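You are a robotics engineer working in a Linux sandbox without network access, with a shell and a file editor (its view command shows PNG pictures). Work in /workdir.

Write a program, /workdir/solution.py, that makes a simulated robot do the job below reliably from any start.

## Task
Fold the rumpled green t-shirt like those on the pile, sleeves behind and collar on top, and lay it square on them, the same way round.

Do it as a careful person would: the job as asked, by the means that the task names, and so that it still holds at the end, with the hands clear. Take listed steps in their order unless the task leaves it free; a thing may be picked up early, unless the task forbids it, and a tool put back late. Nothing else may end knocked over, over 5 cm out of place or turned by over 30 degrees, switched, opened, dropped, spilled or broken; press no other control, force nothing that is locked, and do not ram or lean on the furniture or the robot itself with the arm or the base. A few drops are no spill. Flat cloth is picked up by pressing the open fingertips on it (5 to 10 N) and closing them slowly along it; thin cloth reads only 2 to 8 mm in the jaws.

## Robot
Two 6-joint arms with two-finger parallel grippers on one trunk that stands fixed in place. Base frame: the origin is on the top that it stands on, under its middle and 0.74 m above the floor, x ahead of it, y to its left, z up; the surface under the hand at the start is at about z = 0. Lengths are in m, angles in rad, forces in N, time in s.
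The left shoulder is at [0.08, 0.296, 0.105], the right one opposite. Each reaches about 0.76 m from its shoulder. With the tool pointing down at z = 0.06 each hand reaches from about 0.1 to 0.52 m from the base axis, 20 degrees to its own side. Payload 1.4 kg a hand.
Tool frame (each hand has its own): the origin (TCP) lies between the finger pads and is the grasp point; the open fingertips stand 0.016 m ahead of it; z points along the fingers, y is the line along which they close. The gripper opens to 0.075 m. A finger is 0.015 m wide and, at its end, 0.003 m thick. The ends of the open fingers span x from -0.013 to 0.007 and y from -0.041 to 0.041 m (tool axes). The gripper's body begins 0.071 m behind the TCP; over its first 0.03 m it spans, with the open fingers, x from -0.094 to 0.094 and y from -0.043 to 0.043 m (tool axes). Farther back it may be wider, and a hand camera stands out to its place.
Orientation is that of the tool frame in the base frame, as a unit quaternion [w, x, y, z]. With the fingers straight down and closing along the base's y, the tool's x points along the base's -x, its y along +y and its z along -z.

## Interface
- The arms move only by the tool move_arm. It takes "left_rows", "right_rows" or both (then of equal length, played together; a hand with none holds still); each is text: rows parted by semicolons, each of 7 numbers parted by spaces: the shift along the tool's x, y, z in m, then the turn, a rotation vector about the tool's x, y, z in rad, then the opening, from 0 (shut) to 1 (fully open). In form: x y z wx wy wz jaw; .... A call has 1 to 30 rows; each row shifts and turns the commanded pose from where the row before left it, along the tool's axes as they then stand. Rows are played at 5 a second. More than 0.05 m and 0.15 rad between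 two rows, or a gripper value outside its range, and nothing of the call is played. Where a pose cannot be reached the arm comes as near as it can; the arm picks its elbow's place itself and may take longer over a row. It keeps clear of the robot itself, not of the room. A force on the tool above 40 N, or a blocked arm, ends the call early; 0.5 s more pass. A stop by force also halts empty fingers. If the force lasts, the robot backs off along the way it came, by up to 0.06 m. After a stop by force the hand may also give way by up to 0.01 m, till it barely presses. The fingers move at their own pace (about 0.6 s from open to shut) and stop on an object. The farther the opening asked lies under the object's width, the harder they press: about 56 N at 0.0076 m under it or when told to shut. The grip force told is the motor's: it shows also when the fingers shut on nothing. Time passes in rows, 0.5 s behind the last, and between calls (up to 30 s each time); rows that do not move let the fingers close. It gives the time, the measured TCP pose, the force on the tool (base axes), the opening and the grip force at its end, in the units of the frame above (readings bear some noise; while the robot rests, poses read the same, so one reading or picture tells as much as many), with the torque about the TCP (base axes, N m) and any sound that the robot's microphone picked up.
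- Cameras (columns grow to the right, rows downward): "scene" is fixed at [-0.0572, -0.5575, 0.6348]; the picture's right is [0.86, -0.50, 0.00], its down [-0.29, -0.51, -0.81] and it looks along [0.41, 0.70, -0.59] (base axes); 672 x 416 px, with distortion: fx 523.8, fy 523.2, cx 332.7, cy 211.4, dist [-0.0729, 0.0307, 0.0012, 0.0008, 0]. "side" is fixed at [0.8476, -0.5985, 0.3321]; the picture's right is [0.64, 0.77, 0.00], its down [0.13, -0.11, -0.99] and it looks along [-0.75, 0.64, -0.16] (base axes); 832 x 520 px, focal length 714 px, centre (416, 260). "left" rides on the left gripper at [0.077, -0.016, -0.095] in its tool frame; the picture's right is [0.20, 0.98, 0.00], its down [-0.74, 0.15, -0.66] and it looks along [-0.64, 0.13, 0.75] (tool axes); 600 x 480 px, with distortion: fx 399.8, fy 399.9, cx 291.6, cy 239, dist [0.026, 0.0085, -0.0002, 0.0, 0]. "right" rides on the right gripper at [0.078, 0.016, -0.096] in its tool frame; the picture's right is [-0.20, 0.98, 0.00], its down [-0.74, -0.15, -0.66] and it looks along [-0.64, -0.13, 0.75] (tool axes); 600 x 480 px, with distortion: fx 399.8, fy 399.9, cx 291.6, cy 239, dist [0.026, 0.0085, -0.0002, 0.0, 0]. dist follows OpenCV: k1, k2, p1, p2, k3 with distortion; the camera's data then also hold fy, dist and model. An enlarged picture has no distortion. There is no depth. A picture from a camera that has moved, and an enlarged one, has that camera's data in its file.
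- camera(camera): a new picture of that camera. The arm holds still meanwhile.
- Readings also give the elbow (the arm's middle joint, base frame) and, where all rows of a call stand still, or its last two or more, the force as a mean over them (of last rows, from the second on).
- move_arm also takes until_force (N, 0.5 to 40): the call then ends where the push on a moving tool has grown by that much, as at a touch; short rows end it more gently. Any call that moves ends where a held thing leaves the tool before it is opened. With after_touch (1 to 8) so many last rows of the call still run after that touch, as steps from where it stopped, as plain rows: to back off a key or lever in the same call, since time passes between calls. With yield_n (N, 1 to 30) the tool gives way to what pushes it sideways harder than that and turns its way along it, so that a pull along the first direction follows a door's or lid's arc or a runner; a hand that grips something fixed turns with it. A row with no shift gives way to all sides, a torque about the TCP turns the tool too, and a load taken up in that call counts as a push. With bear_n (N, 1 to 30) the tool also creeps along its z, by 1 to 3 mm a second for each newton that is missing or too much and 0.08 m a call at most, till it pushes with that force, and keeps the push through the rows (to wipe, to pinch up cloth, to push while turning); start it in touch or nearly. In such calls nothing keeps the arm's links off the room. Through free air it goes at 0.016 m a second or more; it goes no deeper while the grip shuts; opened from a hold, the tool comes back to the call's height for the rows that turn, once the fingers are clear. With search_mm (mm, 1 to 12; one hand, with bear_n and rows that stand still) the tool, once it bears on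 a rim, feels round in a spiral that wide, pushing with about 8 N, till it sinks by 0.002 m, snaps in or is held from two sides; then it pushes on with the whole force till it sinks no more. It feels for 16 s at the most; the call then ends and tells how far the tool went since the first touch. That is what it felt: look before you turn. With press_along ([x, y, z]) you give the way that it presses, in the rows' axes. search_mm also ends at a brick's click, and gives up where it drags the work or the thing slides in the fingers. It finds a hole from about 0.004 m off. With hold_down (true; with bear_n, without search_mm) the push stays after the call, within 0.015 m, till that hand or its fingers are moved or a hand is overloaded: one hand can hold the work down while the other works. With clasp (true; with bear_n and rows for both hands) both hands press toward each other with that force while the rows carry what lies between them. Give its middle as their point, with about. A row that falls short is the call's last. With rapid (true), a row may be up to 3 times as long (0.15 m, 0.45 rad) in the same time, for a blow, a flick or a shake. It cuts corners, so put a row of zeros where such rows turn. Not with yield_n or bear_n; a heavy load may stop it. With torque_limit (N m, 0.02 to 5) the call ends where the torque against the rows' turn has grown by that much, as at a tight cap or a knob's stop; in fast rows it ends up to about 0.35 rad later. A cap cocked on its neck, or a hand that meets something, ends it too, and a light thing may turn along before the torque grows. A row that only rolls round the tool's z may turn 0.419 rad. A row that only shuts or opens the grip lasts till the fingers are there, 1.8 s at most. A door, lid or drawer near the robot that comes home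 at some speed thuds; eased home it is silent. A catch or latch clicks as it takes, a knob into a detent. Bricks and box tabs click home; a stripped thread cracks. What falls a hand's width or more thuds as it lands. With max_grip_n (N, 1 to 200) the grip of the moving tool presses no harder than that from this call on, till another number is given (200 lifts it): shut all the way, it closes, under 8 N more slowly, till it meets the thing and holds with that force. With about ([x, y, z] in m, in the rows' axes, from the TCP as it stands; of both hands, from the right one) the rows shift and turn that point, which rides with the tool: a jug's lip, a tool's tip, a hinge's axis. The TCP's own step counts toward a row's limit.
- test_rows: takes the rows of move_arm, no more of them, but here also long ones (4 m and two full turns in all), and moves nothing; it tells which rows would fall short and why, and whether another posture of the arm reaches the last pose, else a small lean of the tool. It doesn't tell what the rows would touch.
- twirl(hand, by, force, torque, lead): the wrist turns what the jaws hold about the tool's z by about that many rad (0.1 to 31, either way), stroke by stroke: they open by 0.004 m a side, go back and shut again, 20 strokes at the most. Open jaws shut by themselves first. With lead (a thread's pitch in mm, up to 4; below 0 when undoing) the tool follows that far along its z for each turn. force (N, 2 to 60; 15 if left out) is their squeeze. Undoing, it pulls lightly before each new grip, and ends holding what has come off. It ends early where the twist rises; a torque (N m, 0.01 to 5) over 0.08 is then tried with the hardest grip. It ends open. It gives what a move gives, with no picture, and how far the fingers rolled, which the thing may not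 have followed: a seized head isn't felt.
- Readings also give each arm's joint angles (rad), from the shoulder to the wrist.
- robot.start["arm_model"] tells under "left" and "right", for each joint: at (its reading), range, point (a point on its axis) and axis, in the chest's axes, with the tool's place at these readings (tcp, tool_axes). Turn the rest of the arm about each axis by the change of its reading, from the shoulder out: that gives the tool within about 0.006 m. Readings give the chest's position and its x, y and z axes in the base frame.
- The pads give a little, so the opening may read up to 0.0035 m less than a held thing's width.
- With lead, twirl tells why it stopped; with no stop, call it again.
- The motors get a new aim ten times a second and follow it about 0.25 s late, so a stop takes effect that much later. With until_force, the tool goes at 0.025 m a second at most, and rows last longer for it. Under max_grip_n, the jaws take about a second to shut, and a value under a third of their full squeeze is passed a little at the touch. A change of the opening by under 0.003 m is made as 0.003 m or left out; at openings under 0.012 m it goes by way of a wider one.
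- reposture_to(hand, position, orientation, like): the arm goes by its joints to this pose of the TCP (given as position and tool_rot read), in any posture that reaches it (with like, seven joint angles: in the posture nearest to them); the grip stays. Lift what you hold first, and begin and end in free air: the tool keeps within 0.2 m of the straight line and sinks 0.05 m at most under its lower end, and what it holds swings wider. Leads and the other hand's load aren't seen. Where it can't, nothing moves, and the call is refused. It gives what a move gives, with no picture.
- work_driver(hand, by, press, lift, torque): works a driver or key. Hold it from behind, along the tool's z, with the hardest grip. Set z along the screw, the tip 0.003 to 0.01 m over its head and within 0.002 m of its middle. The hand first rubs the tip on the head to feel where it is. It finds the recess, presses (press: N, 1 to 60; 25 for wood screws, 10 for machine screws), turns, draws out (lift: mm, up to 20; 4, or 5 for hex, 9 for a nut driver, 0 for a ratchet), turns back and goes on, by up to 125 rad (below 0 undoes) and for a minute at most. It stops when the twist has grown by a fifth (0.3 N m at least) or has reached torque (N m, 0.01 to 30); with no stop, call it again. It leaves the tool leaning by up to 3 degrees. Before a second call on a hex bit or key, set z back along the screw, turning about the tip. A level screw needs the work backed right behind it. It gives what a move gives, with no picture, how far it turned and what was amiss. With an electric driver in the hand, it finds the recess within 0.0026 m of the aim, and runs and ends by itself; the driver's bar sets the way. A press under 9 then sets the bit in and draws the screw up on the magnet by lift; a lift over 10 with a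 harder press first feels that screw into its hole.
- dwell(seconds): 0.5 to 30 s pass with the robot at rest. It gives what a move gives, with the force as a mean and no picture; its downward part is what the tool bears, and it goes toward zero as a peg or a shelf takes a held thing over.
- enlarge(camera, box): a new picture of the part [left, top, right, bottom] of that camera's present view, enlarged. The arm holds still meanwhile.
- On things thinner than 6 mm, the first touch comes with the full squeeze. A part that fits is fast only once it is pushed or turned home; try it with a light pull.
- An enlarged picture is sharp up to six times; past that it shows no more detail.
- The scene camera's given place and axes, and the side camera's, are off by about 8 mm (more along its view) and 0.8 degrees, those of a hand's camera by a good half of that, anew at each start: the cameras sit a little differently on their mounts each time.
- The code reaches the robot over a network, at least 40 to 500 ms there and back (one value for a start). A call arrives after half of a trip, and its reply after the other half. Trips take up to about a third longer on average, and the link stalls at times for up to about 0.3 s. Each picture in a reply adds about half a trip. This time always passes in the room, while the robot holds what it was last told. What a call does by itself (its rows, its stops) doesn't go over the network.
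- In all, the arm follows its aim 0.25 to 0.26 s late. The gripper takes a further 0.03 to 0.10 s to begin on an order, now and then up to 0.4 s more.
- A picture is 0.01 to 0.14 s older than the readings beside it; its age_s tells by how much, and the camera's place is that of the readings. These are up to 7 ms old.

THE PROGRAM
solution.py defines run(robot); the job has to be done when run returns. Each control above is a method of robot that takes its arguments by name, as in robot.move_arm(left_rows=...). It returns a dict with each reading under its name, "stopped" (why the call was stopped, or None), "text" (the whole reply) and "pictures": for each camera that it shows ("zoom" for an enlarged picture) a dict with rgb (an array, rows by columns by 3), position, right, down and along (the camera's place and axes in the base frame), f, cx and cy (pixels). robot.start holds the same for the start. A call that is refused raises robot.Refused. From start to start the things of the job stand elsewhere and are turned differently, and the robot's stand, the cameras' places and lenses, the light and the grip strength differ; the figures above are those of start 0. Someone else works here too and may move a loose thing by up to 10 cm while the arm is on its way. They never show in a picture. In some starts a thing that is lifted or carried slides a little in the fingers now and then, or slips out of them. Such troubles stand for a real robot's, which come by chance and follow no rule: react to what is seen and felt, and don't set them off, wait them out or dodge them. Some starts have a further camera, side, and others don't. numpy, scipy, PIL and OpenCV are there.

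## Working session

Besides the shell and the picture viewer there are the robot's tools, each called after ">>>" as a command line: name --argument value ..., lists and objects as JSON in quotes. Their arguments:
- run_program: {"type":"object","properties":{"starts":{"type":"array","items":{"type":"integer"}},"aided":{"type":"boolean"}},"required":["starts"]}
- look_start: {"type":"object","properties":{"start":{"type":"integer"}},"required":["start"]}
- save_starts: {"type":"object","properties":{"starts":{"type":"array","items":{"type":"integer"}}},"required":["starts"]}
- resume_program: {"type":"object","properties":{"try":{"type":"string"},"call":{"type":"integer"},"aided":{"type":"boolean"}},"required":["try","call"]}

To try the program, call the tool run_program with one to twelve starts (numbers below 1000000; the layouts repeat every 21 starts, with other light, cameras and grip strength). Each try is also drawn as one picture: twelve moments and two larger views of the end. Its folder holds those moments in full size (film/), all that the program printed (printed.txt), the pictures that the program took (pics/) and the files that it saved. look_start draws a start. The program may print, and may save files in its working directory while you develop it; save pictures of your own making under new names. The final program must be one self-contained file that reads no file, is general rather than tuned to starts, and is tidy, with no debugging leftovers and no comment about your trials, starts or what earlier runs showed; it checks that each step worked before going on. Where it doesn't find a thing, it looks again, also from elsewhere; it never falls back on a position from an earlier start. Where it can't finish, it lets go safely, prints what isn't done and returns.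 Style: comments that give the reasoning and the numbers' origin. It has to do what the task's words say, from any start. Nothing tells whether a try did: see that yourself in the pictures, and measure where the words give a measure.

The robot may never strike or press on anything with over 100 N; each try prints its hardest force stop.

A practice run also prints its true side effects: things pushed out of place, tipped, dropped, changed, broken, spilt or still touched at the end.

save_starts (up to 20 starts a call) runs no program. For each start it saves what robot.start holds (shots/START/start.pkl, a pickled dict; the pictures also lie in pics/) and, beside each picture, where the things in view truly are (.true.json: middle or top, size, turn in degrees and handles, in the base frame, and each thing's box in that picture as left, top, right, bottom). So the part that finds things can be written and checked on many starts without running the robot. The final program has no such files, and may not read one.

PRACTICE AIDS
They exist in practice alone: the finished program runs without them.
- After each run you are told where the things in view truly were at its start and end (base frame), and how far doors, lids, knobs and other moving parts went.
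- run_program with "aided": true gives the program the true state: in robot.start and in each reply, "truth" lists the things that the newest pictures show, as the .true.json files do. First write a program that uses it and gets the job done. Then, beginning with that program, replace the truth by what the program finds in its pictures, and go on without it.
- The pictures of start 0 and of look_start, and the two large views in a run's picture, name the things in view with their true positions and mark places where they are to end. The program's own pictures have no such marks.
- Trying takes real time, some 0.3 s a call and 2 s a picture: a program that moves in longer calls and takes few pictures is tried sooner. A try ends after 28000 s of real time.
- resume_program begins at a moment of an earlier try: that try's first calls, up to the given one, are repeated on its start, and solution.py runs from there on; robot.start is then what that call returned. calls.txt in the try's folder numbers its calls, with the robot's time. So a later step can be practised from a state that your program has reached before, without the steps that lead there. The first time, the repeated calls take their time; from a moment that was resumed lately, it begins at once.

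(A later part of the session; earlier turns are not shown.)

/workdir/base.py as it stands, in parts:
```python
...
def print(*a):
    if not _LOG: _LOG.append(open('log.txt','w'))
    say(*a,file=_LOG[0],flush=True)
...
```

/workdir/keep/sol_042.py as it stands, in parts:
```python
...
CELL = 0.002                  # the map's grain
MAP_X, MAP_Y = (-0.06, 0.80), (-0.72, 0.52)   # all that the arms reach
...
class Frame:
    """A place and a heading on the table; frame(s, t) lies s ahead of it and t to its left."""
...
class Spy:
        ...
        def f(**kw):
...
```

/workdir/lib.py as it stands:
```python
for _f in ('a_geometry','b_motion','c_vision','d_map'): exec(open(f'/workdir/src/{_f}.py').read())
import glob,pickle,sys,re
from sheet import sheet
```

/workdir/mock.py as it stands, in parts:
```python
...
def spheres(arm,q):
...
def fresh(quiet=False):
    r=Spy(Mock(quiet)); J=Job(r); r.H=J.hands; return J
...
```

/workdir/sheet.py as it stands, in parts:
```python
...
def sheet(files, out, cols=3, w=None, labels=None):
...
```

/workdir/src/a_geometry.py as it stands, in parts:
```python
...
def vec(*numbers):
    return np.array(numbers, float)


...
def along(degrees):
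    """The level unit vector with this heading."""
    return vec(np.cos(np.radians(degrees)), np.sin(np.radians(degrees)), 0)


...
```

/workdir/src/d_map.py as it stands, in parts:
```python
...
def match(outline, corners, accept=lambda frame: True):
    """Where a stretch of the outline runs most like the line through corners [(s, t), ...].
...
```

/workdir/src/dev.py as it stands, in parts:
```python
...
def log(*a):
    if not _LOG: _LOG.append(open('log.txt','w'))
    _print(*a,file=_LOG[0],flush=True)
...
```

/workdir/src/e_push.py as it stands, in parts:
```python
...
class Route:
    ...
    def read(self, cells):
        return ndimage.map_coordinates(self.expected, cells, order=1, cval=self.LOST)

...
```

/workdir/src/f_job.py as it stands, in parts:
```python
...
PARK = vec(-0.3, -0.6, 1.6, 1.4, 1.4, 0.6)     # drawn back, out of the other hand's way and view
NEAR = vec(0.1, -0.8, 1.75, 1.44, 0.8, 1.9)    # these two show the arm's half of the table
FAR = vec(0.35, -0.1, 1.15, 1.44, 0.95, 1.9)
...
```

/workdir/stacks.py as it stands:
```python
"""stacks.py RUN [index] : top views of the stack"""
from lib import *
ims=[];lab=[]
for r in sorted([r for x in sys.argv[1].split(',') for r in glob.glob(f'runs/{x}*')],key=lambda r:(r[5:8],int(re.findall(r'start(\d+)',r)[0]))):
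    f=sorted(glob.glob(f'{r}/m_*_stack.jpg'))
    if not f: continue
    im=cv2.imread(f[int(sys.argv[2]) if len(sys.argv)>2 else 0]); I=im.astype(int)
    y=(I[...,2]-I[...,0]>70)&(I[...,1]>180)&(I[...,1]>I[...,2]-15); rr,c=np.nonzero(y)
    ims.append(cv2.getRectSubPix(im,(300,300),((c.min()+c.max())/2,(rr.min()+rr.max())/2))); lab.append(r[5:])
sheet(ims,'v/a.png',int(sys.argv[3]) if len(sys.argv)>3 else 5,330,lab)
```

```bash
cd /workdir && cat maps.py; ls runs/043_start11/m_*; for s in 0 11 13 15 20; do echo $s; grep -h "gaps\|pinch miss\|^lay\|shoulders" runs/043_start$s/log.txt | cut -c1-150 | uniq; done
```

```text
"""maps.py RUN tags(comma) cols w : cropped maps / photos, per start"""
from lib import *
runs=sorted([r for x in sys.argv[1].split(',') for r in glob.glob(f'runs/{x}*')],key=lambda r:(r[5:8],int(re.findall(r'start(\d+)',r)[0])))
ims=[];lab=[]
for r in runs:
    for tag in sys.argv[2].split(','):
        for f in sorted(glob.glob(f'{r}/{tag[0]}_*{tag[1:]}.jpg')):
            im=cv2.imread(f)
            if tag[0]=='m':
                g=(im[...,1].astype(int)-im[...,2]>12).astype(np.uint8); g=cv2.morphologyEx(g,cv2.MORPH_OPEN,np.ones((7,7)))
                n,l,st,c=cv2.connectedComponentsWithStats(g); k=1+st[1:,4].argmax() if n>1 else 0
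                if 'half' in tag: k=1+np.where(st[1:,4]>8000,c[1:,0],1e9).argmin()
                h=180 if re.search('end|pile|pack',tag) else 290; cx,cy=int(st[k,0]+st[k,2]/2),int(st[k,1]+st[k,3]/2)
                im=cv2.getRectSubPix(im,(2*h,int(2*h*(0.55 if 'strip' in tag and len(sys.argv)>5 else 1))),(cx,cy))
            ims.append(im); lab.append(r[5:].replace('start','s')+' '+f.split('/')[-1][6:-4])
sheet(ims,'v/a.png',int(sys.argv[3]),int(sys.argv[4]),lab); print(len(ims))
runs/043_start11/m_058_spread.jpg
runs/043_start11/m_083_spread.jpg
runs/043_start11/m_108_spread.jpg
runs/043_start11/m_143_halve.jpg
runs/043_start11/m_172_halve.jpg
runs/043_start11/m_176_pile.jpg
runs/043_start11/m_188_pile.jpg
runs/043_start11/m_202_pile.jpg
runs/043_start11/m_235_stack.jpg
runs/043_start11/m_260_stack.jpg
0
shoulders [np.float64(0.001448955866817457), np.float64(0.0014277666725008955)] 0.23691162454171422 28.474929400177672
   pinch miss {'left': array([ 1., -0.,  7.]), 'right': array([0., 1., 4.])}
gaps 0.0035 0.0019
lay [ 0.276 -0.156  0.   ] 79.8 0.0051 0.397 [np.float64(0.373), np.float64(0.378), np.float64(0.383), np.float64(0.404), np.float64(0.404)]
shoulders [np.float64(0.005400998059965869), np.float64(0.004188880332999173)] 0.3667778431780622 -241.58226546736014
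   pinch miss {'left': array([ 2., -2.,  9.]), 'right': array([ 3.,  3., 13.])}
gaps 0.0041 0.0019
lay [ 0.244 -0.144  0.   ] 76.0 0.0048 0.393 [np.float64(0.372), np.float64(0.379), np.float64(0.382), np.float64(0.385), np.float64(0.396)]
   pinch miss {'left': array([ 0., -3., 11.]), 'right': array([-2., -3.,  7.])}
gaps 0.0 0.0035
   pinch miss {'left': array([ 1., -1., 11.])}
gaps 0.0032 0.0035
lay [ 0.338 -0.023  0.   ] 74.2 0.0034 0.206 [np.float64(0.196), np.float64(0.2), np.float64(0.204), np.float64(0.212), np.float64(0.201)]
   pinch miss {'left': array([ 3., -3., 11.]), 'right': array([3., 2., 8.])}
gaps 0.0051 0.0038
lay [ 0.34  -0.042  0.   ] 77.8 0.0043 0.222 [np.float64(0.234), np.float64(0.226), np.float64(0.221), np.float64(0.213), np.float64(0.205)]
   pinch miss {'left': array([-0., -1.,  3.]), 'right': array([1., 3., 8.])}
gaps 0.0041 0.0054
11
shoulders [np.float64(0.0014673049065857913), np.float64(0.0013219412647696887)] 0.23459404905168857 39.789086324263394
   pinch miss {'left': array([ 1., -1.,  7.]), 'right': array([3., 2., 3.])}
gaps 0.0018 0.0035
lay [ 0.314 -0.17   0.   ] 79.2 0.0062 0.413 [np.float64(0.395), np.float64(0.4), np.float64(0.403), np.float64(0.411), np.float64(0.399)]
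shoulders [np.float64(0.006226819542321265), np.float64(0.0063024482405933)] 0.1277462017222272 -243.3691401319476
   pinch miss {'left': array([ 6., -3.,  6.]), 'right': array([ 3.,  3., 13.])}
gaps 0.0035 0.0032
lay [ 0.277 -0.157  0.   ] 79.6 0.0069 0.406 [np.float64(0.381), np.float64(0.401), np.float64(0.393), np.float64(0.399), np.float64(0.395)]
shoulders [np.float64(0.005542318139477765), np.float64(0.005543293234159696)] 0.12517461082554365 23.769393972157644
   pinch miss {'left': array([ 4., -4.,  7.]), 'right': array([ 2.,  3., 12.])}
gaps 0.0032 0.0042
lay [ 0.264 -0.15   0.   ] 75.1 0.0055 0.411 [np.float64(0.384), np.float64(0.406), np.float64(0.398), np.float64(0.404), np.float64(0.4)]
   pinch miss {'left': array([ 2., -6., 10.]), 'right': array([-2., -2.,  5.])}
lay [ 0.276 -0.143  0.   ] 78.0 0.0064 0.394 [np.float64(0.362), np.float64(0.385), np.float64(0.387), np.float64(0.385), np.float64(0.391)]
   pinch miss {'left': array([ 2., -3., 11.]), 'right': array([2., 2., 7.])}
gaps 0.0028 0.0021
lay [ 0.339 -0.026  0.   ] 77.5 0.005 0.21 [np.float64(0.21), np.float64(0.213), np.float64(0.206), np.float64(0.201), np.float64(0.2)]
   pinch miss {'left': array([ 2., -2.,  3.]), 'right': array([1., 3., 4.])}
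gaps 0.0042 0.0053
13
shoulders [np.float64(0.0016238331216360683), np.float64(0.0014731875536973787)] 0.23473415596868655 38.147178560196835
   pinch miss {'left': array([ 1., -2.,  8.]), 'right': array([2., 1., 6.])}
gaps 0.0018 0.0036
lay [ 0.302 -0.171  0.   ] 82.6 0.0056 0.426 [np.float64(0.402), np.float64(0.421), np.float64(0.413), np.float64(0.42), np.float64(0.413)]
shoulders [np.float64(0.006495917926660951), np.float64(0.005994856907868528)] 0.12637842911504674 26.402262224844662
   pinch miss {'left': array([ 0., -0.,  8.]), 'right': array([ 2.,  2., 14.])}
gaps 0.0029 0.0032
lay [ 0.274 -0.169  0.   ] 78.2 0.0035 0.422 [np.float64(0.398), np.float64(0.419), np.float64(0.409), np.float64(0.419), np.float64(0.406)]
   pinch miss {'left': array([ 0., -2., 11.]), 'right': array([-4., -2.,  8.])}
gaps 0.0025 0.0029
lay [ 0.348 -0.024  0.   ] 74.2 0.0028 0.216 [np.float64(0.203), np.float64(0.222), np.float64(0.21), np.float64(0.207), np.float64(0.2)]
   pinch miss {'left': array([ 2., -0.,  3.]), 'right': array([3., 3., 8.])}
gaps 0.0058 0.0054
15
shoulders [np.float64(0.0013996387655015698), np.float64(0.0012707791465651377)] 0.233958768908125 31.65290554099228
   pinch miss {'left': array([0., 0., 5.]), 'right': array([1., 1., 5.])}
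gaps 0.0032 0.0034
lay [ 0.281 -0.155  0.   ] 79.8 0.0043 0.419 [np.float64(0.389), np.float64(0.411), np.float64(0.41), np.float64(0.414), np.float64(0.399)]
shoulders [np.float64(0.006001623847498437), np.float64(0.006104148660134698)] 0.1263125084281824 24.29588411459342
   pinch miss {'left': array([ 2., -1.,  6.]), 'right': array([ 3.,  3., 13.])}
gaps 0.0034 0.0029
lay [ 0.259 -0.158  0.   ] 75.5 0.002 0.422 [np.float64(0.387), np.float64(0.413), np.float64(0.41), np.float64(0.419), np.float64(0.403)]
   pinch miss {'left': array([ 1., -4.,  9.]), 'right': array([-6., -3.,  8.])}
gaps 0.0032 0.0034
lay [ 0.348 -0.032  0.   ] 75.9 0.0031 0.225 [np.float64(0.2), np.float64(0.223), np.float64(0.211), np.float64(0.226), np.float64(0.21)]
   pinch miss {'left': array([ 2., -1.,  2.]), 'right': array([1., 5., 7.])}
gaps 0.0055 0.0042
20
shoulders [np.float64(0.0014743145734571032), np.float64(0.0015163646973401265)] 0.23580191574538986 31.12647288199355
   pinch miss {'left': array([1., 1., 6.]), 'right': array([2., 2., 4.])}
gaps 0.0029 0.002
lay [ 0.271 -0.163  0.   ] 78.8 0.0047 0.423 [np.float64(0.403), np.float64(0.42), np.float64(0.41), np.float64(0.416), np.float64(0.409)]
shoulders [np.float64(0.00547159491741069), np.float64(0.003406638137165466)] 0.3680739111107952 -241.5094581591988
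   pinch miss {'left': array([1., 0., 8.]), 'right': array([ 2.,  1., 11.])}
gaps 0.0029 0.0022
lay [ 0.278 -0.172  0.   ] 79.6 0.0026 0.424 [np.float64(0.403), np.float64(0.425), np.float64(0.407), np.float64(0.423), np.float64(0.406)]
   pinch miss {'left': array([ 2., -2.,  9.]), 'right': array([4., 5., 6.])}
gaps 0.0028 0.0022
lay [ 0.338 -0.026  0.   ] 73.8 0.0036 0.223 [np.float64(0.206), np.float64(0.22), np.float64(0.214), np.float64(0.221), np.float64(0.203)]
   pinch miss {'left': array([ 0., -1.,  3.]), 'right': array([3., 6., 6.])}
gaps 0.0059 0.0048
```

```bash
cd /workdir && python maps.py 043 mspread 6 300
```

```text
17
```

View /workdir/v/a.png

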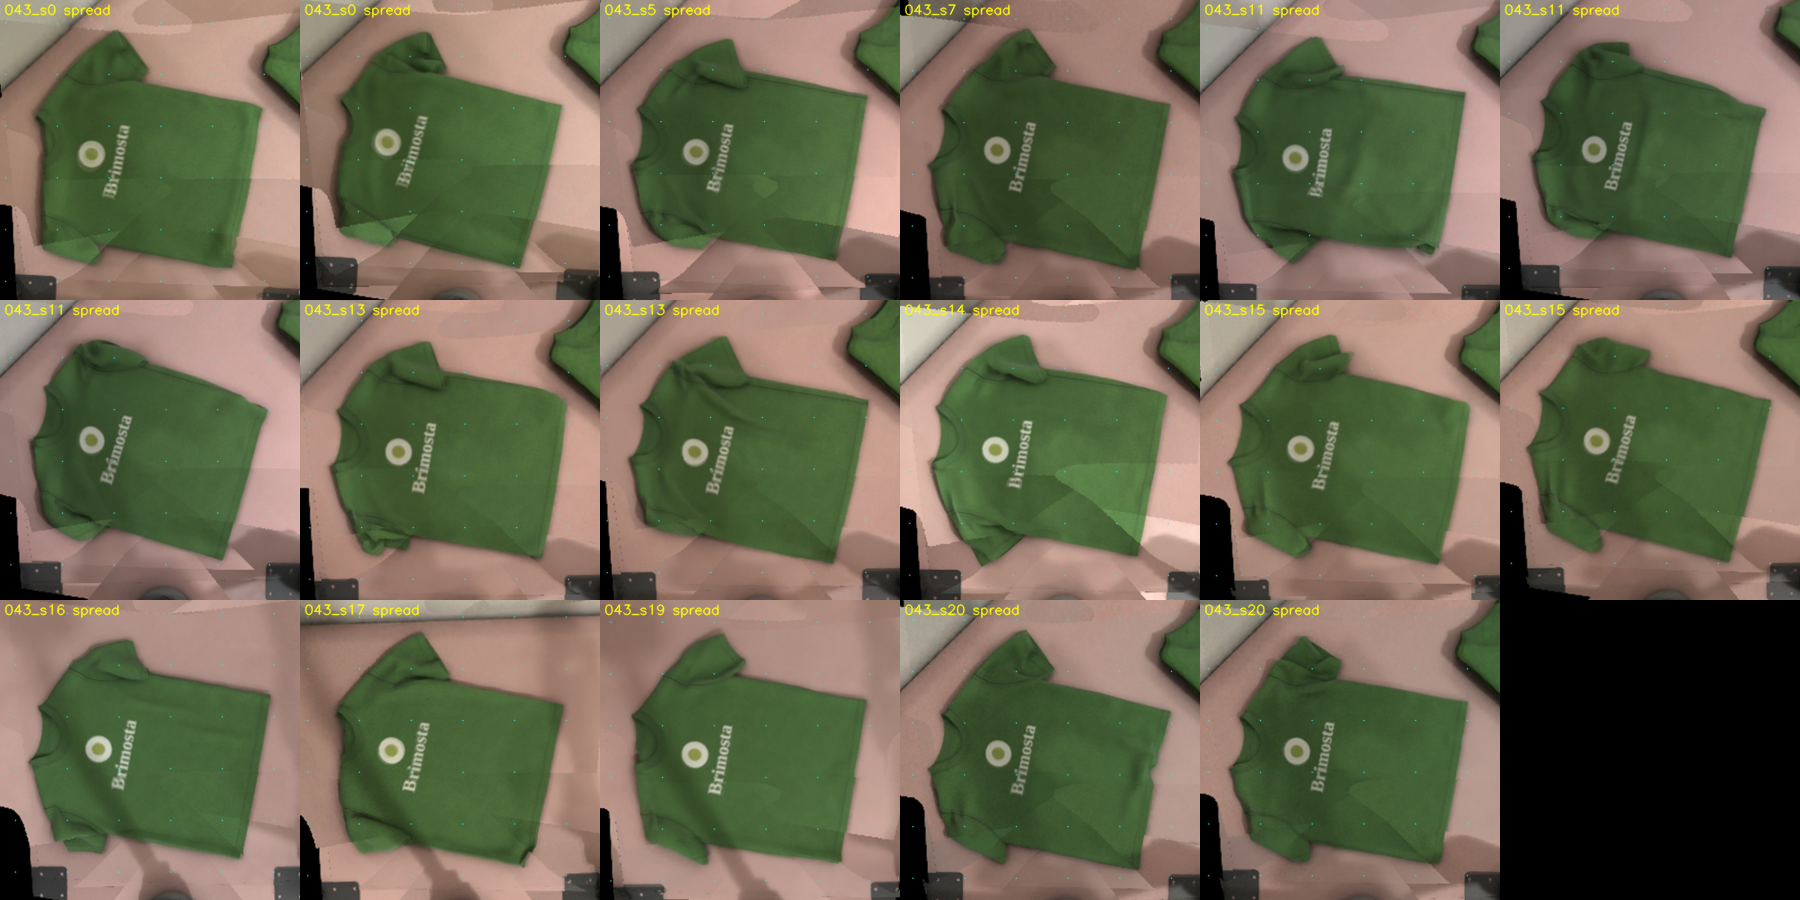

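```bash
cd /workdir && python maps.py 043 mhalve 7 260 && cp v/a.png v/b.png && python stacks.py 043 0 6
```

```text
14
```

View /workdir/v/b.png

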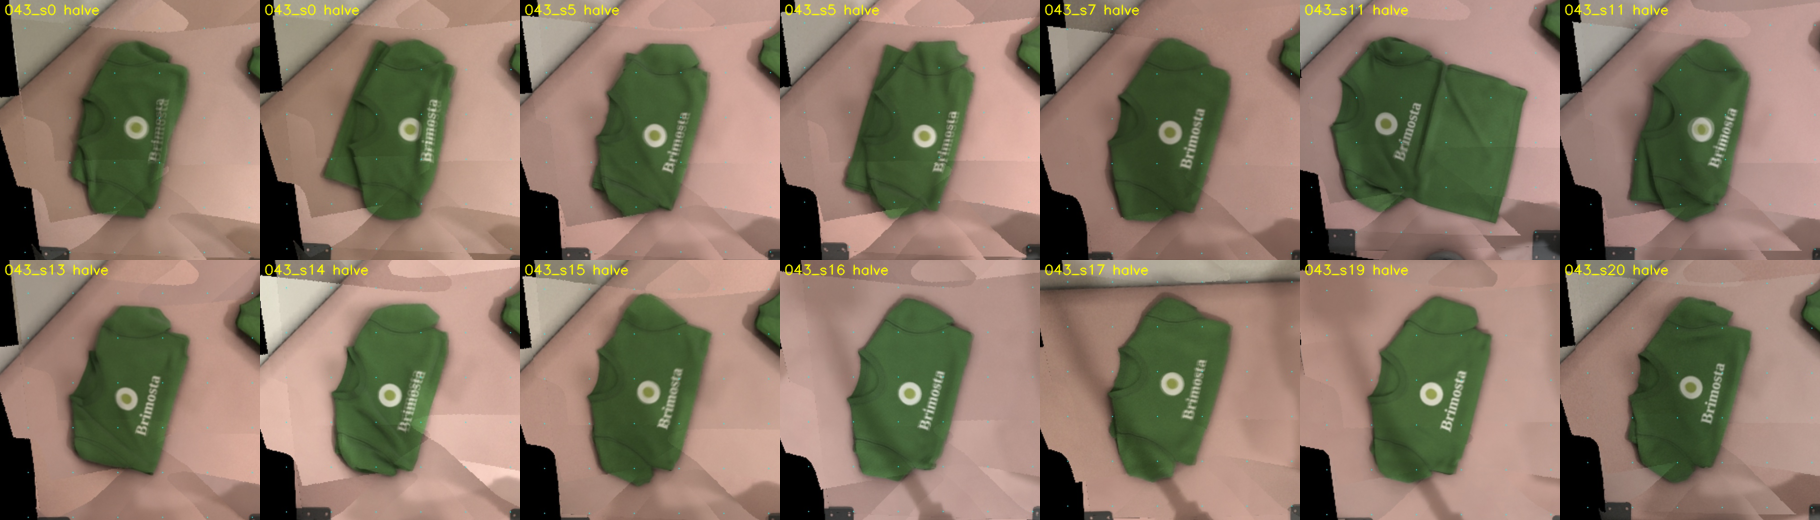

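View /workdir/v/a.png

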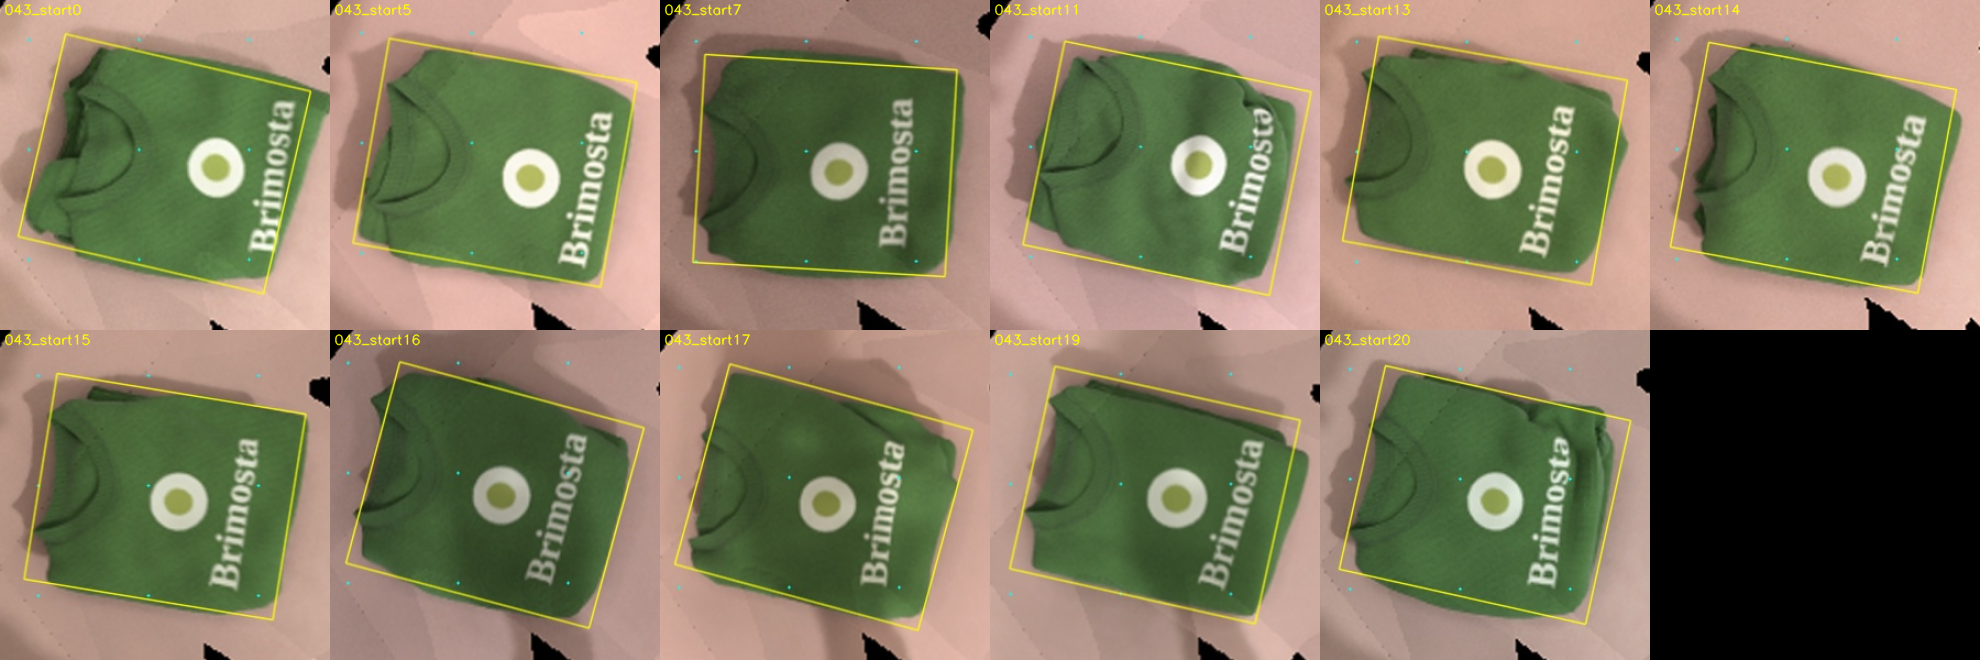

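```bash
cd /workdir && cat > t32.py <<'EOF'
import sys,glob,re,ast,numpy as np
for r in sorted([r for x in sys.argv[1].split(',') for r in glob.glob(f'runs/{x}*')],key=lambda r:(r[5:8],int(re.findall(r'start(\d+)',r)[0]))):
    L=open(r+'/log.txt').read().split('\n')
    out=[]
    for i,l in enumerate(L):
        m=re.match(r'    (spread|halve) c (\[.*?\]\]) own (\[.*?\]\]) neck (\[.*?\]) open (\S+) top (\S+)',l)
        if not m: continue
        O=np.array(ast.literal_eval(m[3])); N=np.array(ast.literal_eval(m[4])); C=np.array(ast.literal_eval(m[2]))
        lay=next((x for x in L[i:i+2] if x.startswith('lay')),'')
        z=lambda p:complex(p[0],p[1]); u=(z(O[0])-z(O[1])); w=abs(u); u/=w; mid=(z(O[0])+z(O[1]))/2
        n=(z(N)-mid)/u*1j
        mm=re.match(r'lay \[\s*(\S+)\s+(\S+).*?\] (\S+) (\S+) (\S+)',lay)
        if m[1]=='spread': out.append(f"S hemw {w:.0f} neck {n.real:.0f},{n.imag:.0f} z{N[2]} open {m[5]} top {float(m[6])*1e3:.0f} | seen {mm[4] if mm else ''} {mm[5] if mm else ''} d {(float(mm[1])*1e3-mid.real) if mm else 0:.0f},{(float(mm[2])*1e3-mid.imag) if mm else 0:.0f}")
        else: out.append(f"H neck-hem {n.real:.0f},{n.imag:.0f} seen {mm[5] if mm else ''}")
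    print(r[5:],' ;; '.join(out))
EOF
python t32.py 042,043
```

```text
042_start0 S hemw 309 neck 390,-18 z2 open 0.91 top 30 | seen 0.0043 0.403 d -7,-2 ;; S hemw 309 neck 376,-18 z2 open 0.89 top 37 | seen 0.0056 0.393 d -2,-3 ;; S hemw 318 neck 381,-17 z2 open 0.87 top 37 | seen 0.0046 0.397 d -6,-6 ;; H neck-hem 26,5 seen 0.216
042_start1 S hemw 299 neck 408,-2 z2 open 0.89 top 36 | seen 0.0011 0.416 d -0,4 ;; H neck-hem 46,2 seen 0.225
042_start2 S hemw 323 neck 402,-8 z2 open 0.91 top 34 | seen 0.0021 0.417 d 4,-2 ;; H neck-hem 48,-9 seen 0.235
042_start3 S hemw 314 neck 419,-1 z2 open 0.94 top 29 | seen 0.0016 0.43 d -4,-2 ;; H neck-hem 61,-0 seen 0.233
042_start4 S hemw 311 neck 376,-7 z2 open 0.89 top 33 | seen 0.001 0.395 d 25,-6 ;; H neck-hem 43,13 seen 0.232
042_start6 S hemw 301 neck 414,-17 z2 open 0.94 top 25 | seen 0.0021 0.422 d 20,-2 ;; H neck-hem 48,-14 seen 0.23
042_start8 S hemw 300 neck 415,-15 z2 open 0.93 top 31 | seen 0.0067 0.42 d 2,2 ;; S hemw 323 neck 377,-27 z2 open 0.9 top 30 | seen 0.0024 0.4 d -2,-4 ;; H neck-hem 56,-8 seen 0.227
042_start9 S hemw 263 neck 410,-38 z2 open 0.88 top 29 | seen 0.0124 0.391 d 28,14 ;; S hemw 306 neck 398,-19 z2 open 0.91 top 32 | seen 0.004 0.403 d 13,4 ;; H neck-hem 54,-14 seen 0.219
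042_start10 S hemw 303 neck 409,-7 z2 open 0.92 top 26 | seen 0.0027 0.415 d 20,4 ;; H neck-hem 58,-18 seen 0.231
042_start12 S hemw 317 neck 419,-3 z2 open 0.95 top 24 | seen 0.0014 0.429 d 12,-2 ;; H neck-hem 60,-2 seen 0.232
042_start17 S hemw 324 neck 403,-10 z1 open 0.94 top 28 | seen 0.0028 0.415 d 4,10 ;; H neck-hem 49,-19 seen 0.227
042_start23 S hemw 322 neck 405,-8 z2 open 0.94 top 26 | seen 0.0039 0.419 d 5,1 ;; H neck-hem 64,-3 seen 0.231
043_start0 S hemw 302 neck 383,-25 z2 open 0.91 top 26 | seen 0.0051 0.397 d -5,-2 ;; S hemw 308 neck 369,-21 z2 open 0.89 top 36 | seen 0.0048 0.393 d -4,0 ;; H neck-hem 32,33 seen 0.206 ;; H neck-hem -21,30 seen 0.222
043_start5 S hemw 306 neck 413,1 z2 open 0.92 top 28 | seen 0.0035 0.412 d 8,12 ;; H neck-hem 18,-9 seen 0.207 ;; H neck-hem -19,-2 seen 0.211
043_start7 S hemw 323 neck 413,-8 z3 open 0.95 top 22 | seen 0.0011 0.428 d 10,-2 ;; H neck-hem 49,12 seen 0.226
043_start11 S hemw 309 neck 404,19 z2 open 0.91 top 30 | seen 0.0062 0.413 d 10,-3 ;; S hemw 276 neck 405,-13 z2 open 0.86 top 31 | seen 0.0069 0.406 d 18,4 ;; S hemw 280 neck 406,-22 z2 open 0.89 top 30 | seen 0.0055 0.411 d 19,0 ;; H neck-hem 394,-35 seen 0.394 ;; H neck-hem 44,-59 seen 0.21
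043_start13 S hemw 281 neck 411,-33 z2 open 0.92 top 34 | seen 0.0056 0.426 d 22,4 ;; S hemw 301 neck 412,-5 z2 open 0.9 top 30 | seen 0.0035 0.422 d 10,10 ;; H neck-hem 47,-30 seen 0.216
043_start14 S hemw 303 neck 413,-2 z2 open 0.93 top 29 | seen 0.0031 0.424 d 14,-1 ;; H neck-hem 51,-19 seen 0.216
043_start15 S hemw 310 neck 415,-34 z2 open 0.94 top 30 | seen 0.0043 0.419 d 7,-1 ;; S hemw 320 neck 420,-12 z2 open 0.93 top 28 | seen 0.002 0.422 d 2,4 ;; H neck-hem 41,3 seen 0.225
043_start16 S hemw 318 neck 419,-5 z2 open 0.94 top 35 | seen 0.0026 0.431 d 17,-2 ;; H neck-hem 36,-2 seen 0.232
043_start17 S hemw 313 neck 378,15 z2 open 0.9 top 29 | seen 0.0039 0.405 d 0,7 ;; H neck-hem 44,23 seen 0.228
043_start18 
043_start19 S hemw 318 neck 421,-2 z4 open 0.94 top 27 | seen 0.0016 0.424 d 2,-0 ;; H neck-hem 37,-10 seen 0.232
043_start20 S hemw 311 neck 419,-5 z2 open 0.94 top 27 | seen 0.0047 0.423 d 12,4 ;; S hemw 310 neck 411,-4 z2 open 0.93 top 27 | seen 0.0026 0.424 d 13,-2 ;; H neck-hem 36,21 seen 0.223
```

```bash
cd /workdir && cat > t33.py <<'EOF'
import sys,glob,re,ast,numpy as np,cv2
from scipy import ndimage
G={}; exec(open('keep/sol_042.py').read(),G); Frame,CELL,MAP_X,MAP_Y=G['Frame'],G['CELL'],G['MAP_X'],G['MAP_Y']
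def runs(a): return sorted([r for x in a.split(',') for r in glob.glob(f'runs/{x}*')],key=lambda r:(r[5:8],int(re.findall(r'start(\d+)',r)[0])))
def rectified(f,F,s0=-0.05,s1=0.29,t=0.26):
    im=cv2.imread(f)[::-1,::-1]
    s,tt=np.meshgrid(np.arange(s1,s0,-0.001),np.arange(t,-t,-0.001),indexing='ij')
    P=F.origin[:2]+s[...,None]*G['along'](F.yaw)[:2]+tt[...,None]*G['along'](F.yaw+90)[:2]
    u=((P[...,1]-MAP_Y[0])/CELL+0.5)*2; v=((P[...,0]-MAP_X[0])/CELL+0.5)*2
    return cv2.remap(np.ascontiguousarray(im),u.astype('f'),v.astype('f'),cv2.INTER_LINEAR),s,tt
def final(r):
    L=open(r+'/log.txt').read()
    m=re.findall(r'    (?:pat|end) c (\[.*?\]\]) own (\[.*?\]\]) neck (\[.*?\]) open (\S+) top (\S+)(?: mid (\[.*?\]) pile (\[.*?\]))?',L)
    if not m: return None
    m=m[0]; x,y,yaw=ast.literal_eval(m[6]); f=lambda p:(complex(p[0]-x,p[1]-y)*np.exp(-1j*np.radians(yaw+90)))
    return f(ast.literal_eval(m[2])),f(ast.literal_eval(m[5])),[f(p) for p in ast.literal_eval(m[0])]
if __name__=='__main__':
  from lib import sheet
  ims=[];lab=[];X=[]
  for r in runs(sys.argv[1]):
    fs=sorted(glob.glob(r+'/m_*_halve.jpg')); R=final(r)
    if not fs or not R: continue
    L=open(r+'/log.txt').read(); mm=re.findall(r'lay \[\s*(\S+)\s+(\S+).*?\] (\S+) (\S+) (\S+)',L)[-1]
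    F=Frame((float(mm[0]),float(mm[1])),float(mm[2])); im,s,t=rectified(fs[-1],F)
    I=im.astype(float); g=ndimage.binary_fill_holes(ndimage.binary_opening((I[...,1]-I[...,2])/(I.sum(2)+20)>0.03,iterations=2)); l=ndimage.label(g)[0]; g=l==l[190,260]
    inner=ndimage.binary_erosion(g,iterations=8); p=inner&(I[...,2]>1.8*np.median(I[...,2][inner]))
    pts=np.c_[s[p],t[p]]*1e3; c=pts.mean(0); w,V=np.linalg.eigh(np.cov(pts.T)); a=np.degrees(np.arctan(V[0,1]/V[1,1]))
    ring=pts[pts[:,0]>c[0]+8].mean(0)
    print(f"{r[5:]:12} len {mm[4]:6} print {c.round()} ring {ring.round()} ang {-a:5.1f} neck {R[0].real:4.0f} {R[0].imag:4.0f} mid {R[1].real:4.0f} {R[1].imag:4.0f}")
    X.append([c[1],ring[1],-a,R[0].imag-R[1].imag,R[0].imag])
    cv2.line(im,(260,0),(260,340),(0,255,255),1); cv2.line(im,(0,290),(520,290),(0,255,255),1)
    for q in((0.186,.088),(0.022,.088)): cv2.circle(im,(int(260-q[1]*1e3),int(290-q[0]*1e3)),4,(0,0,255),-1)
    ims.append(im); lab.append(f"{r[5:]} {R[0].imag:.0f}")
  X=np.array(X); print(np.corrcoef(X.T).round(2), X.mean(0).round(1), X.std(0).round(1))
  sheet(ims[-24:],'v/a.png',6,330,lab[-24:])
EOF
python t33.py 040,042,043
```

```text
040_start0   len 0.216  print [68.  5.] ring [93.  1.] ang  43.0 neck   89  -12 mid  -16    4
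040_start2   len 0.236  print [81. -4.] ring [108.  -5.] ang  14.3 neck  102    3 mid   -7    2
040_start3   len 0.222  print [70. 12.] ring [96. 10.] ang  31.4 neck   96    7 mid  -15    0
040_start4   len 0.23   print [71. -7.] ring [99. -9.] ang  23.5 neck  110    8 mid   -4    6
040_start5   len 0.227  print [72. -3.] ring [100.  -5.] ang  25.0 neck  103    5 mid  -11   -1
040_start7   len 0.224  print [72.  2.] ring [101.   1.] ang  21.2 neck  100    2 mid   -9   -2
040_start9   len 0.214  print [72. -8.] ring [97. -9.] ang  10.2 neck   97  -12 mid  -14    4
040_start10  len 0.225  print [73.  4.] ring [99.  2.] ang  40.8 neck  107   21 mid   -4    7
040_start11  len 0.229  print [75. 13.] ring [103.  12.] ang  18.3 neck  100   -3 mid  -13    3
040_start13  len 0.218  print [72.  9.] ring [95.  1.] ang  45.8 neck   96    8 mid  -11    1
040_start17  len 0.224  print [71. -5.] ring [98. -9.] ang  30.9 neck  104    3 mid  -10    9
040_start23  len 0.222  print [71.  5.] ring [98.  4.] ang  27.1 neck  104   14 mid   -8    2
042_start0   len 0.216  print [77. -3.] ring [98. -6.] ang  36.2 neck   99  -12 mid  -13    0
042_start1   len 0.225  print [72. 20.] ring [101.  19.] ang  21.5 neck  109    3 mid   -7    4
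042_start2   len 0.235  print [85.  0.] ring [110.  -2.] ang  31.6 neck  118   -4 mid    5    1
042_start3   len 0.233  print [79.  9.] ring [106.   9.] ang   5.5 neck  109    9 mid   -5    6
042_start4   len 0.232  print [77. -0.] ring [106.  -3.] ang  31.0 neck  109    6 mid  -11    7
042_start6   len 0.23   print [75. -6.] ring [104.  -9.] ang  19.3 neck  103   -2 mid   -9    7
042_start8   len 0.227  print [77. -9.] ring [105.  -9.] ang   5.0 neck  112   -2 mid  -11   10
042_start9   len 0.219  print [ 74. -12.] ring [101. -14.] ang  32.2 neck  105  -11 mid   -8    8
042_start10  len 0.231  print [86. -1.] ring [108.  -3.] ang  63.9 neck  116    4 mid    1    8
042_start12  len 0.232  print [78.  1.] ring [107.  -1.] ang  29.8 neck  113   14 mid   -5    6
042_start17  len 0.227  print [76.  1.] ring [102.  -3.] ang  36.1 neck  106   -5 mid   -7   13
042_start23  len 0.231  print [82.  5.] ring [110.   5.] ang   9.0 neck  116   13 mid   -5    5
043_start0   len 0.222  print [ 46. -13.] ring [ 73. -12.] ang   9.6 neck   75    0 mid  -25   -4
043_start5   len 0.211  print [53.  6.] ring [78.  4.] ang  11.6 neck   96   -3 mid   -5    2
043_start7   len 0.226  print [74.  5.] ring [103.   4.] ang  22.1 neck  103    7 mid  -11   -1
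043_start11  len 0.21   print [56. -6.] ring [ 83. -11.] ang  12.1 neck  104  -27 mid   -1   -0
043_start13  len 0.216  print [79. 14.] ring [106.  12.] ang  28.6 neck  114  -14 mid   -2   -4
043_start14  len 0.216  print [71.  6.] ring [97.  8.] ang -48.8 neck   94  -24 mid  -10   -9
043_start15  len 0.225  print [75.  6.] ring [104.   3.] ang  26.8 neck  106   -3 mid  -10    2
043_start16  len 0.232  print [78. 10.] ring [104.   8.] ang  48.6 neck  116   -4 mid    3    1
043_start17  len 0.228  print [75.  0.] ring [102.  -1.] ang  37.5 neck  113   24 mid   -1    7
043_start19  len 0.232  print [78.  1.] ring [105.  -0.] ang  19.9 neck  102  -11 mid  -11    2
043_start20  len 0.223  print [72. -2.] ring [101.  -2.] ang  23.4 neck  107    3 mid   -1   -1
[[ 1.    0.97  0.07  0.25  0.13]
 [ 0.97  1.   -0.07  0.29  0.14]
 [ 0.07 -0.07  1.    0.2   0.36]
 [ 0.25  0.29  0.2   1.    0.91]
 [ 0.13  0.14  0.36  0.91  1.  ]] [ 1.6 -0.2 24.1 -2.9  0.2] [ 7.5  7.6 17.9 10.2 11.1]
```

View /workdir/v/a.png

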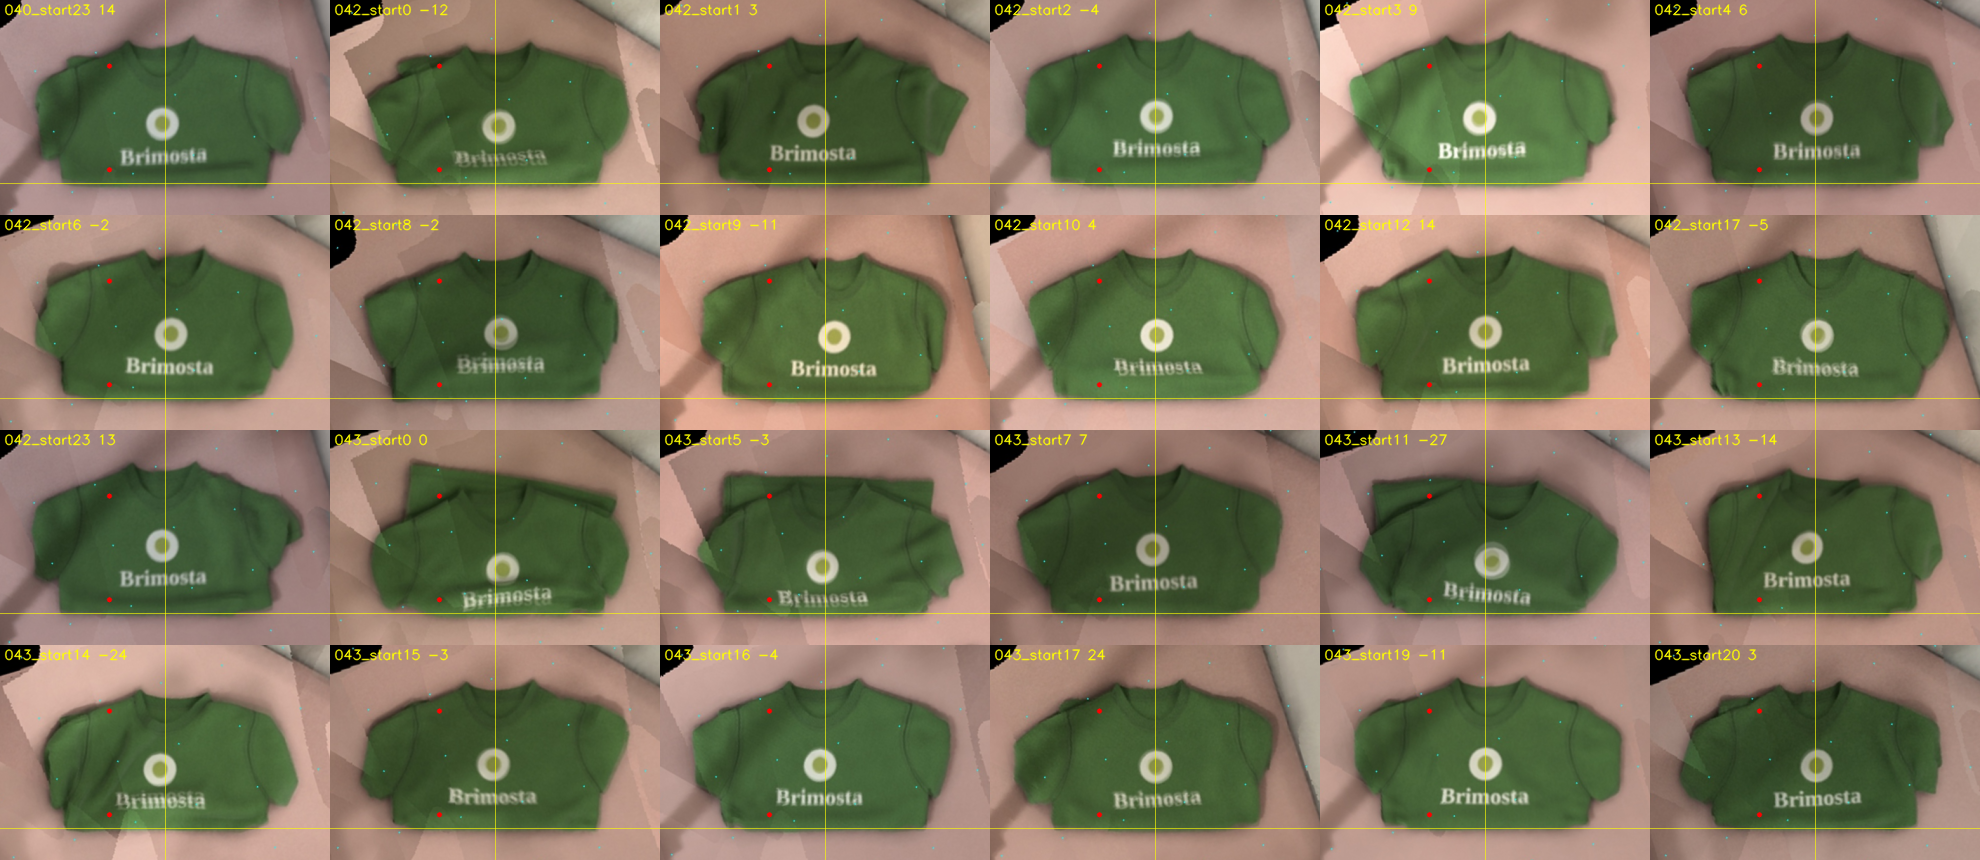

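```bash
cd /workdir && grep -n -B8 -A4 "left the tool" runs/043_start11/log.txt | cut -c1-200; grep -c "left the tool" runs/0*/log.txt | grep -v ":0"; grep -h "^confirmed" runs/043_start{0,5,7,14}/log.txt; grep -h "^gaps" runs/04[023]*/log.txt | wc -l
```

```text
117-[124] 8s t=229.8 n=4 {'bear_n': 8}  | r [449  16   5] F[3 2 7] g29.7/0
118-[125] 5s t=230.6 n=1   | r [445  13   9] F[ 3  3 -1] g29.7/0
119-[126] 5s t=231.4 n=1   | r [436   5  18] F[ 0  0 -1] g29.7/0
120-[127] 8s t=232.9 n=4 {'bear_n': 8}  | r [437   5  11] F[1 2 0] g29.7/0
121-[128] 9s t=234.3 n=4 {'bear_n': 8}  | r [438   7   6] F[2 2 3] g29.7/0
122-[129] 9s t=235.7 n=4 {'bear_n': 8}  | r [442   9   5] F[2 1 6] g29.7/0
123-   pinch miss {'left': array([ 2., -6., 10.]), 'right': array([-2., -2.,  5.])}
124-[130] 28s t=241.3 n=1 {'max_grip_n': 25}  | l [194  69  10] F[-1  1  8] g0.0/2 | r [443  10   6] F[0 0 4] g2.4/24
125:[131] 5s t=242.3 n=1  stopped in row 1 (left hand): the held thing left the tool; the commanded pose is now the  | l [187  83  27] F[ 0 -2 -2] g0.0/0 | r [436   4  16] F[ 1  2 -1] g2.4/23
126-[132] 5s t=243.1 n=1   | r [436   4  16] F[0 0 0] g2.4/23
127-[133] 6s t=244.3 n=1   | l [187  83  27] F[-1  1  0] g74.5/0 | r [436   4  16] F[0 0 0] g74.5/0
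128-[134] 4s t=245.7 n=3   | l [186  83 121] F[ 0  1 -3] g74.5/0 | r [434   2 110] F[6 5 3] g74.5/0
129-[135] 2s t=248.9 n=13   | l [256 304 300] F[ 1 -1 -1] g74.5/0 | r [ 259 -303  305] F[0 2 2] g74.5/0
runs/015_start23/log.txt:1
runs/026_start13/log.txt:1
runs/026_start6/log.txt:1
runs/028_start10/log.txt:1
runs/028_start16/log.txt:1
runs/042_start8/log.txt:1
runs/043_start11/log.txt:1
confirmed [0.97 0.99 0.76 0.77 0.97 0.96 0.94 0.9  0.94 0.97 0.95 0.96 0.97 0.95]
confirmed [0.98 0.98 0.89 0.85 0.99 0.92 0.89 0.85 0.95 0.93 1.   0.96 0.98 0.86]
confirmed [0.99 0.98 0.84 0.74 0.95 0.95 0.93 0.9  0.92 0.86 0.99 0.95 0.99 0.95]
confirmed [0.97 1.   0.78 0.8  0.93 0.97 0.88 0.95 0.95 0.91 0.99 0.97 0.93 0.96]
124
```

```bash
cd /workdir && cat > t34.py <<'EOF'
from mock import *
J=fresh(True); arm=J.arms['left']
def clear(q):
    S,N=spheres(arm,q); d=0.54-S[:,:2]@along(45)[:2]-S[:,3]; e=0.595-S[:,0]-S[:,3]; f=0.40-S[:,:2]@along(135)[:2]-S[:,3]
    return f'{d.min()*1e3:.0f}{N[d.argmin()]}/{e.min()*1e3:.0f}/{f.min()*1e3:.0f}'
for q0 in (vec(0.223,0.419,1.302,1.415,1.564,0.208),vec(0.208,0.45,1.176,1.527,1.564,0.206),vec(0.208,0.435,1.353,1.365,1.562,0.206),vec(0.009,0.44,1.36,1.351,1.566,0.01)):
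  for goal in (PARK,vec(0.3,-0.6,1.6,1.4,1.4,0.6),vec(0.3,-0.3,1.7,1.3,1.57,0.3),NEAR):
    print(goal,[clear(q) for q in np.linspace(q0,goal,10)])
for a,b in ((PARK,NEAR),(NEAR,FAR),(FAR,PARK)): print([clear(q) for q in np.linspace(a,b,8)])
EOF
python t34.py
```

```text
[-0.3 -0.6  1.6  1.4  1.4  0.6] ['21w2/85/185', '15w2/105/185', '14w2/129/185', '16body/157/185', '23body/186/183', '33body/214/163', '48body/243/146', '66body/275/132', '88body/307/122', '111body/340/115']
[ 0.3 -0.6  1.6  1.4  1.4  0.6] ['21w2/85/185', '37w2/110/185', '52body/137/185', '67body/167/185', '84body/199/185', '101body/229/159', '118body/258/133', '135body/288/108', '152body/319/84', '169body/350/61']
[ 0.3  -0.3   1.7   1.3   1.57  0.3 ] ['21w2/85/185', '33w2/103/185', '43body/121/185', '54body/140/185', '64body/160/185', '74body/180/185', '85body/200/179', '95body/221/160', '105body/240/142', '115body/257/124']
[ 0.1  -0.8   1.75  1.44  0.8   1.9 ] ['21w2/85/185', '32w2/113/185', '45w2/143/185', '59w2/176/185', '75w2/210/165', '92w2/246/137', '109w2/283/110', '128w2/319/85', '146w2/355/63', '164w2/389/44']
[-0.3 -0.6  1.6  1.4  1.4  0.6] ['14w2/81/185', '10w2/102/185', '10w2/128/185', '15body/158/185', '23body/189/185', '34body/216/165', '49body/246/148', '68body/277/133', '88body/309/122', '111body/340/115']
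[ 0.3 -0.6  1.6  1.4  1.4  0.6] ['14w2/81/185', '32w2/107/185', '49body/136/185', '66body/167/185', '83body/200/185', '100body/231/162', '118body/260/136', '135body/290/110', '152body/320/85', '169body/350/61']
[ 0.3  -0.3   1.7   1.3   1.57  0.3 ] ['14w2/81/185', '27w2/99/185', '40body/118/185', '51body/138/185', '62body/158/185', '73body/179/185', '84body/200/181', '94body/221/162', '105body/240/143', '115body/257/124']
[ 0.1  -0.8   1.75  1.44  0.8   1.9 ] ['14w2/81/185', '27w2/110/185', '41w2/142/185', '57w2/176/185', '74w2/212/169', '92w2/248/140', '110w2/285/112', '128w2/321/87', '146w2/356/64', '164w2/389/44']
[-0.3 -0.6  1.6  1.4  1.4  0.6] ['14w2/80/185', '8w2/99/185', '7w2/123/185', '11body/151/185', '18body/182/184', '29body/209/164', '45body/240/147', '64body/272/133', '86body/306/122', '111body/340/115']
[ 0.3 -0.6  1.6  1.4  1.4  0.6] ['14w2/80/185', '30w2/104/185', '46body/131/185', '62body/161/185', '79body/193/185', '97body/225/161', '115body/254/135', '133body/286/109', '151body/318/84', '169body/350/61']
[ 0.3  -0.3   1.7   1.3   1.57  0.3 ] ['14w2/80/185', '26w2/98/185', '38body/116/185', '49body/135/185', '60body/155/185', '71body/176/185', '82body/197/180', '93body/219/161', '104body/239/142', '115body/257/124']
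[ 0.1  -0.8   1.75  1.44  0.8   1.9 ] ['14w2/80/185', '25w2/107/185', '38w2/137/185', '53w2/170/185', '70w2/205/167', '87w2/241/138', '106w2/279/111', '125w2/316/86', '145w2/354/64', '164w2/389/44']
[-0.3 -0.6  1.6  1.4  1.4  0.6] ['-52w2/70/185', '-46w2/94/185', '-35w2/121/185', '-20w2/152/185', '-5body/182/184', '13body/210/166', '34body/241/149', '58body/273/136', '84body/306/124', '111body/340/115']
[ 0.3 -0.6  1.6  1.4  1.4  0.6] ['-52w2/70/185', '-26w2/94/185', '1w2/121/185', '26body/152/185', '51body/185/185', '76body/218/162', '100body/249/137', '125body/282/111', '147body/316/86', '169body/350/61']
[ 0.3  -0.3   1.7   1.3   1.57  0.3 ] ['-52w2/70/185', '-31w2/87/185', '-10w2/106/185', '11body/126/185', '29body/147/185', '48body/169/185', '65body/192/180', '83body/216/162', '99body/237/143', '115body/257/124']
[ 0.1  -0.8   1.75  1.44  0.8   1.9 ] ['-52w2/70/185', '-29w2/99/185', '-5w2/131/185', '20w2/165/185', '46w2/202/168', '71w2/240/141', '96w2/278/115', '120w2/316/90', '143w2/354/66', '164w2/389/44']
['111body/340/115', '128body/346/105', '141body/352/95', '151w2/360/85', '155w2/369/75', '159w2/380/65', '161w2/389/54', '164w2/389/44']
['164w2/389/44', '153w2/368/56', '143w2/345/70', '133w2/322/86', '125w2/297/104', '117w2/273/124', '111w2/248/146', '107w2/224/169']
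['107w2/224/169', '100w2/242/153', '98w2/263/140', '100w2/274/129', '104w2/289/120', '109body/305/115', '110body/322/113', '111body/340/115']
```

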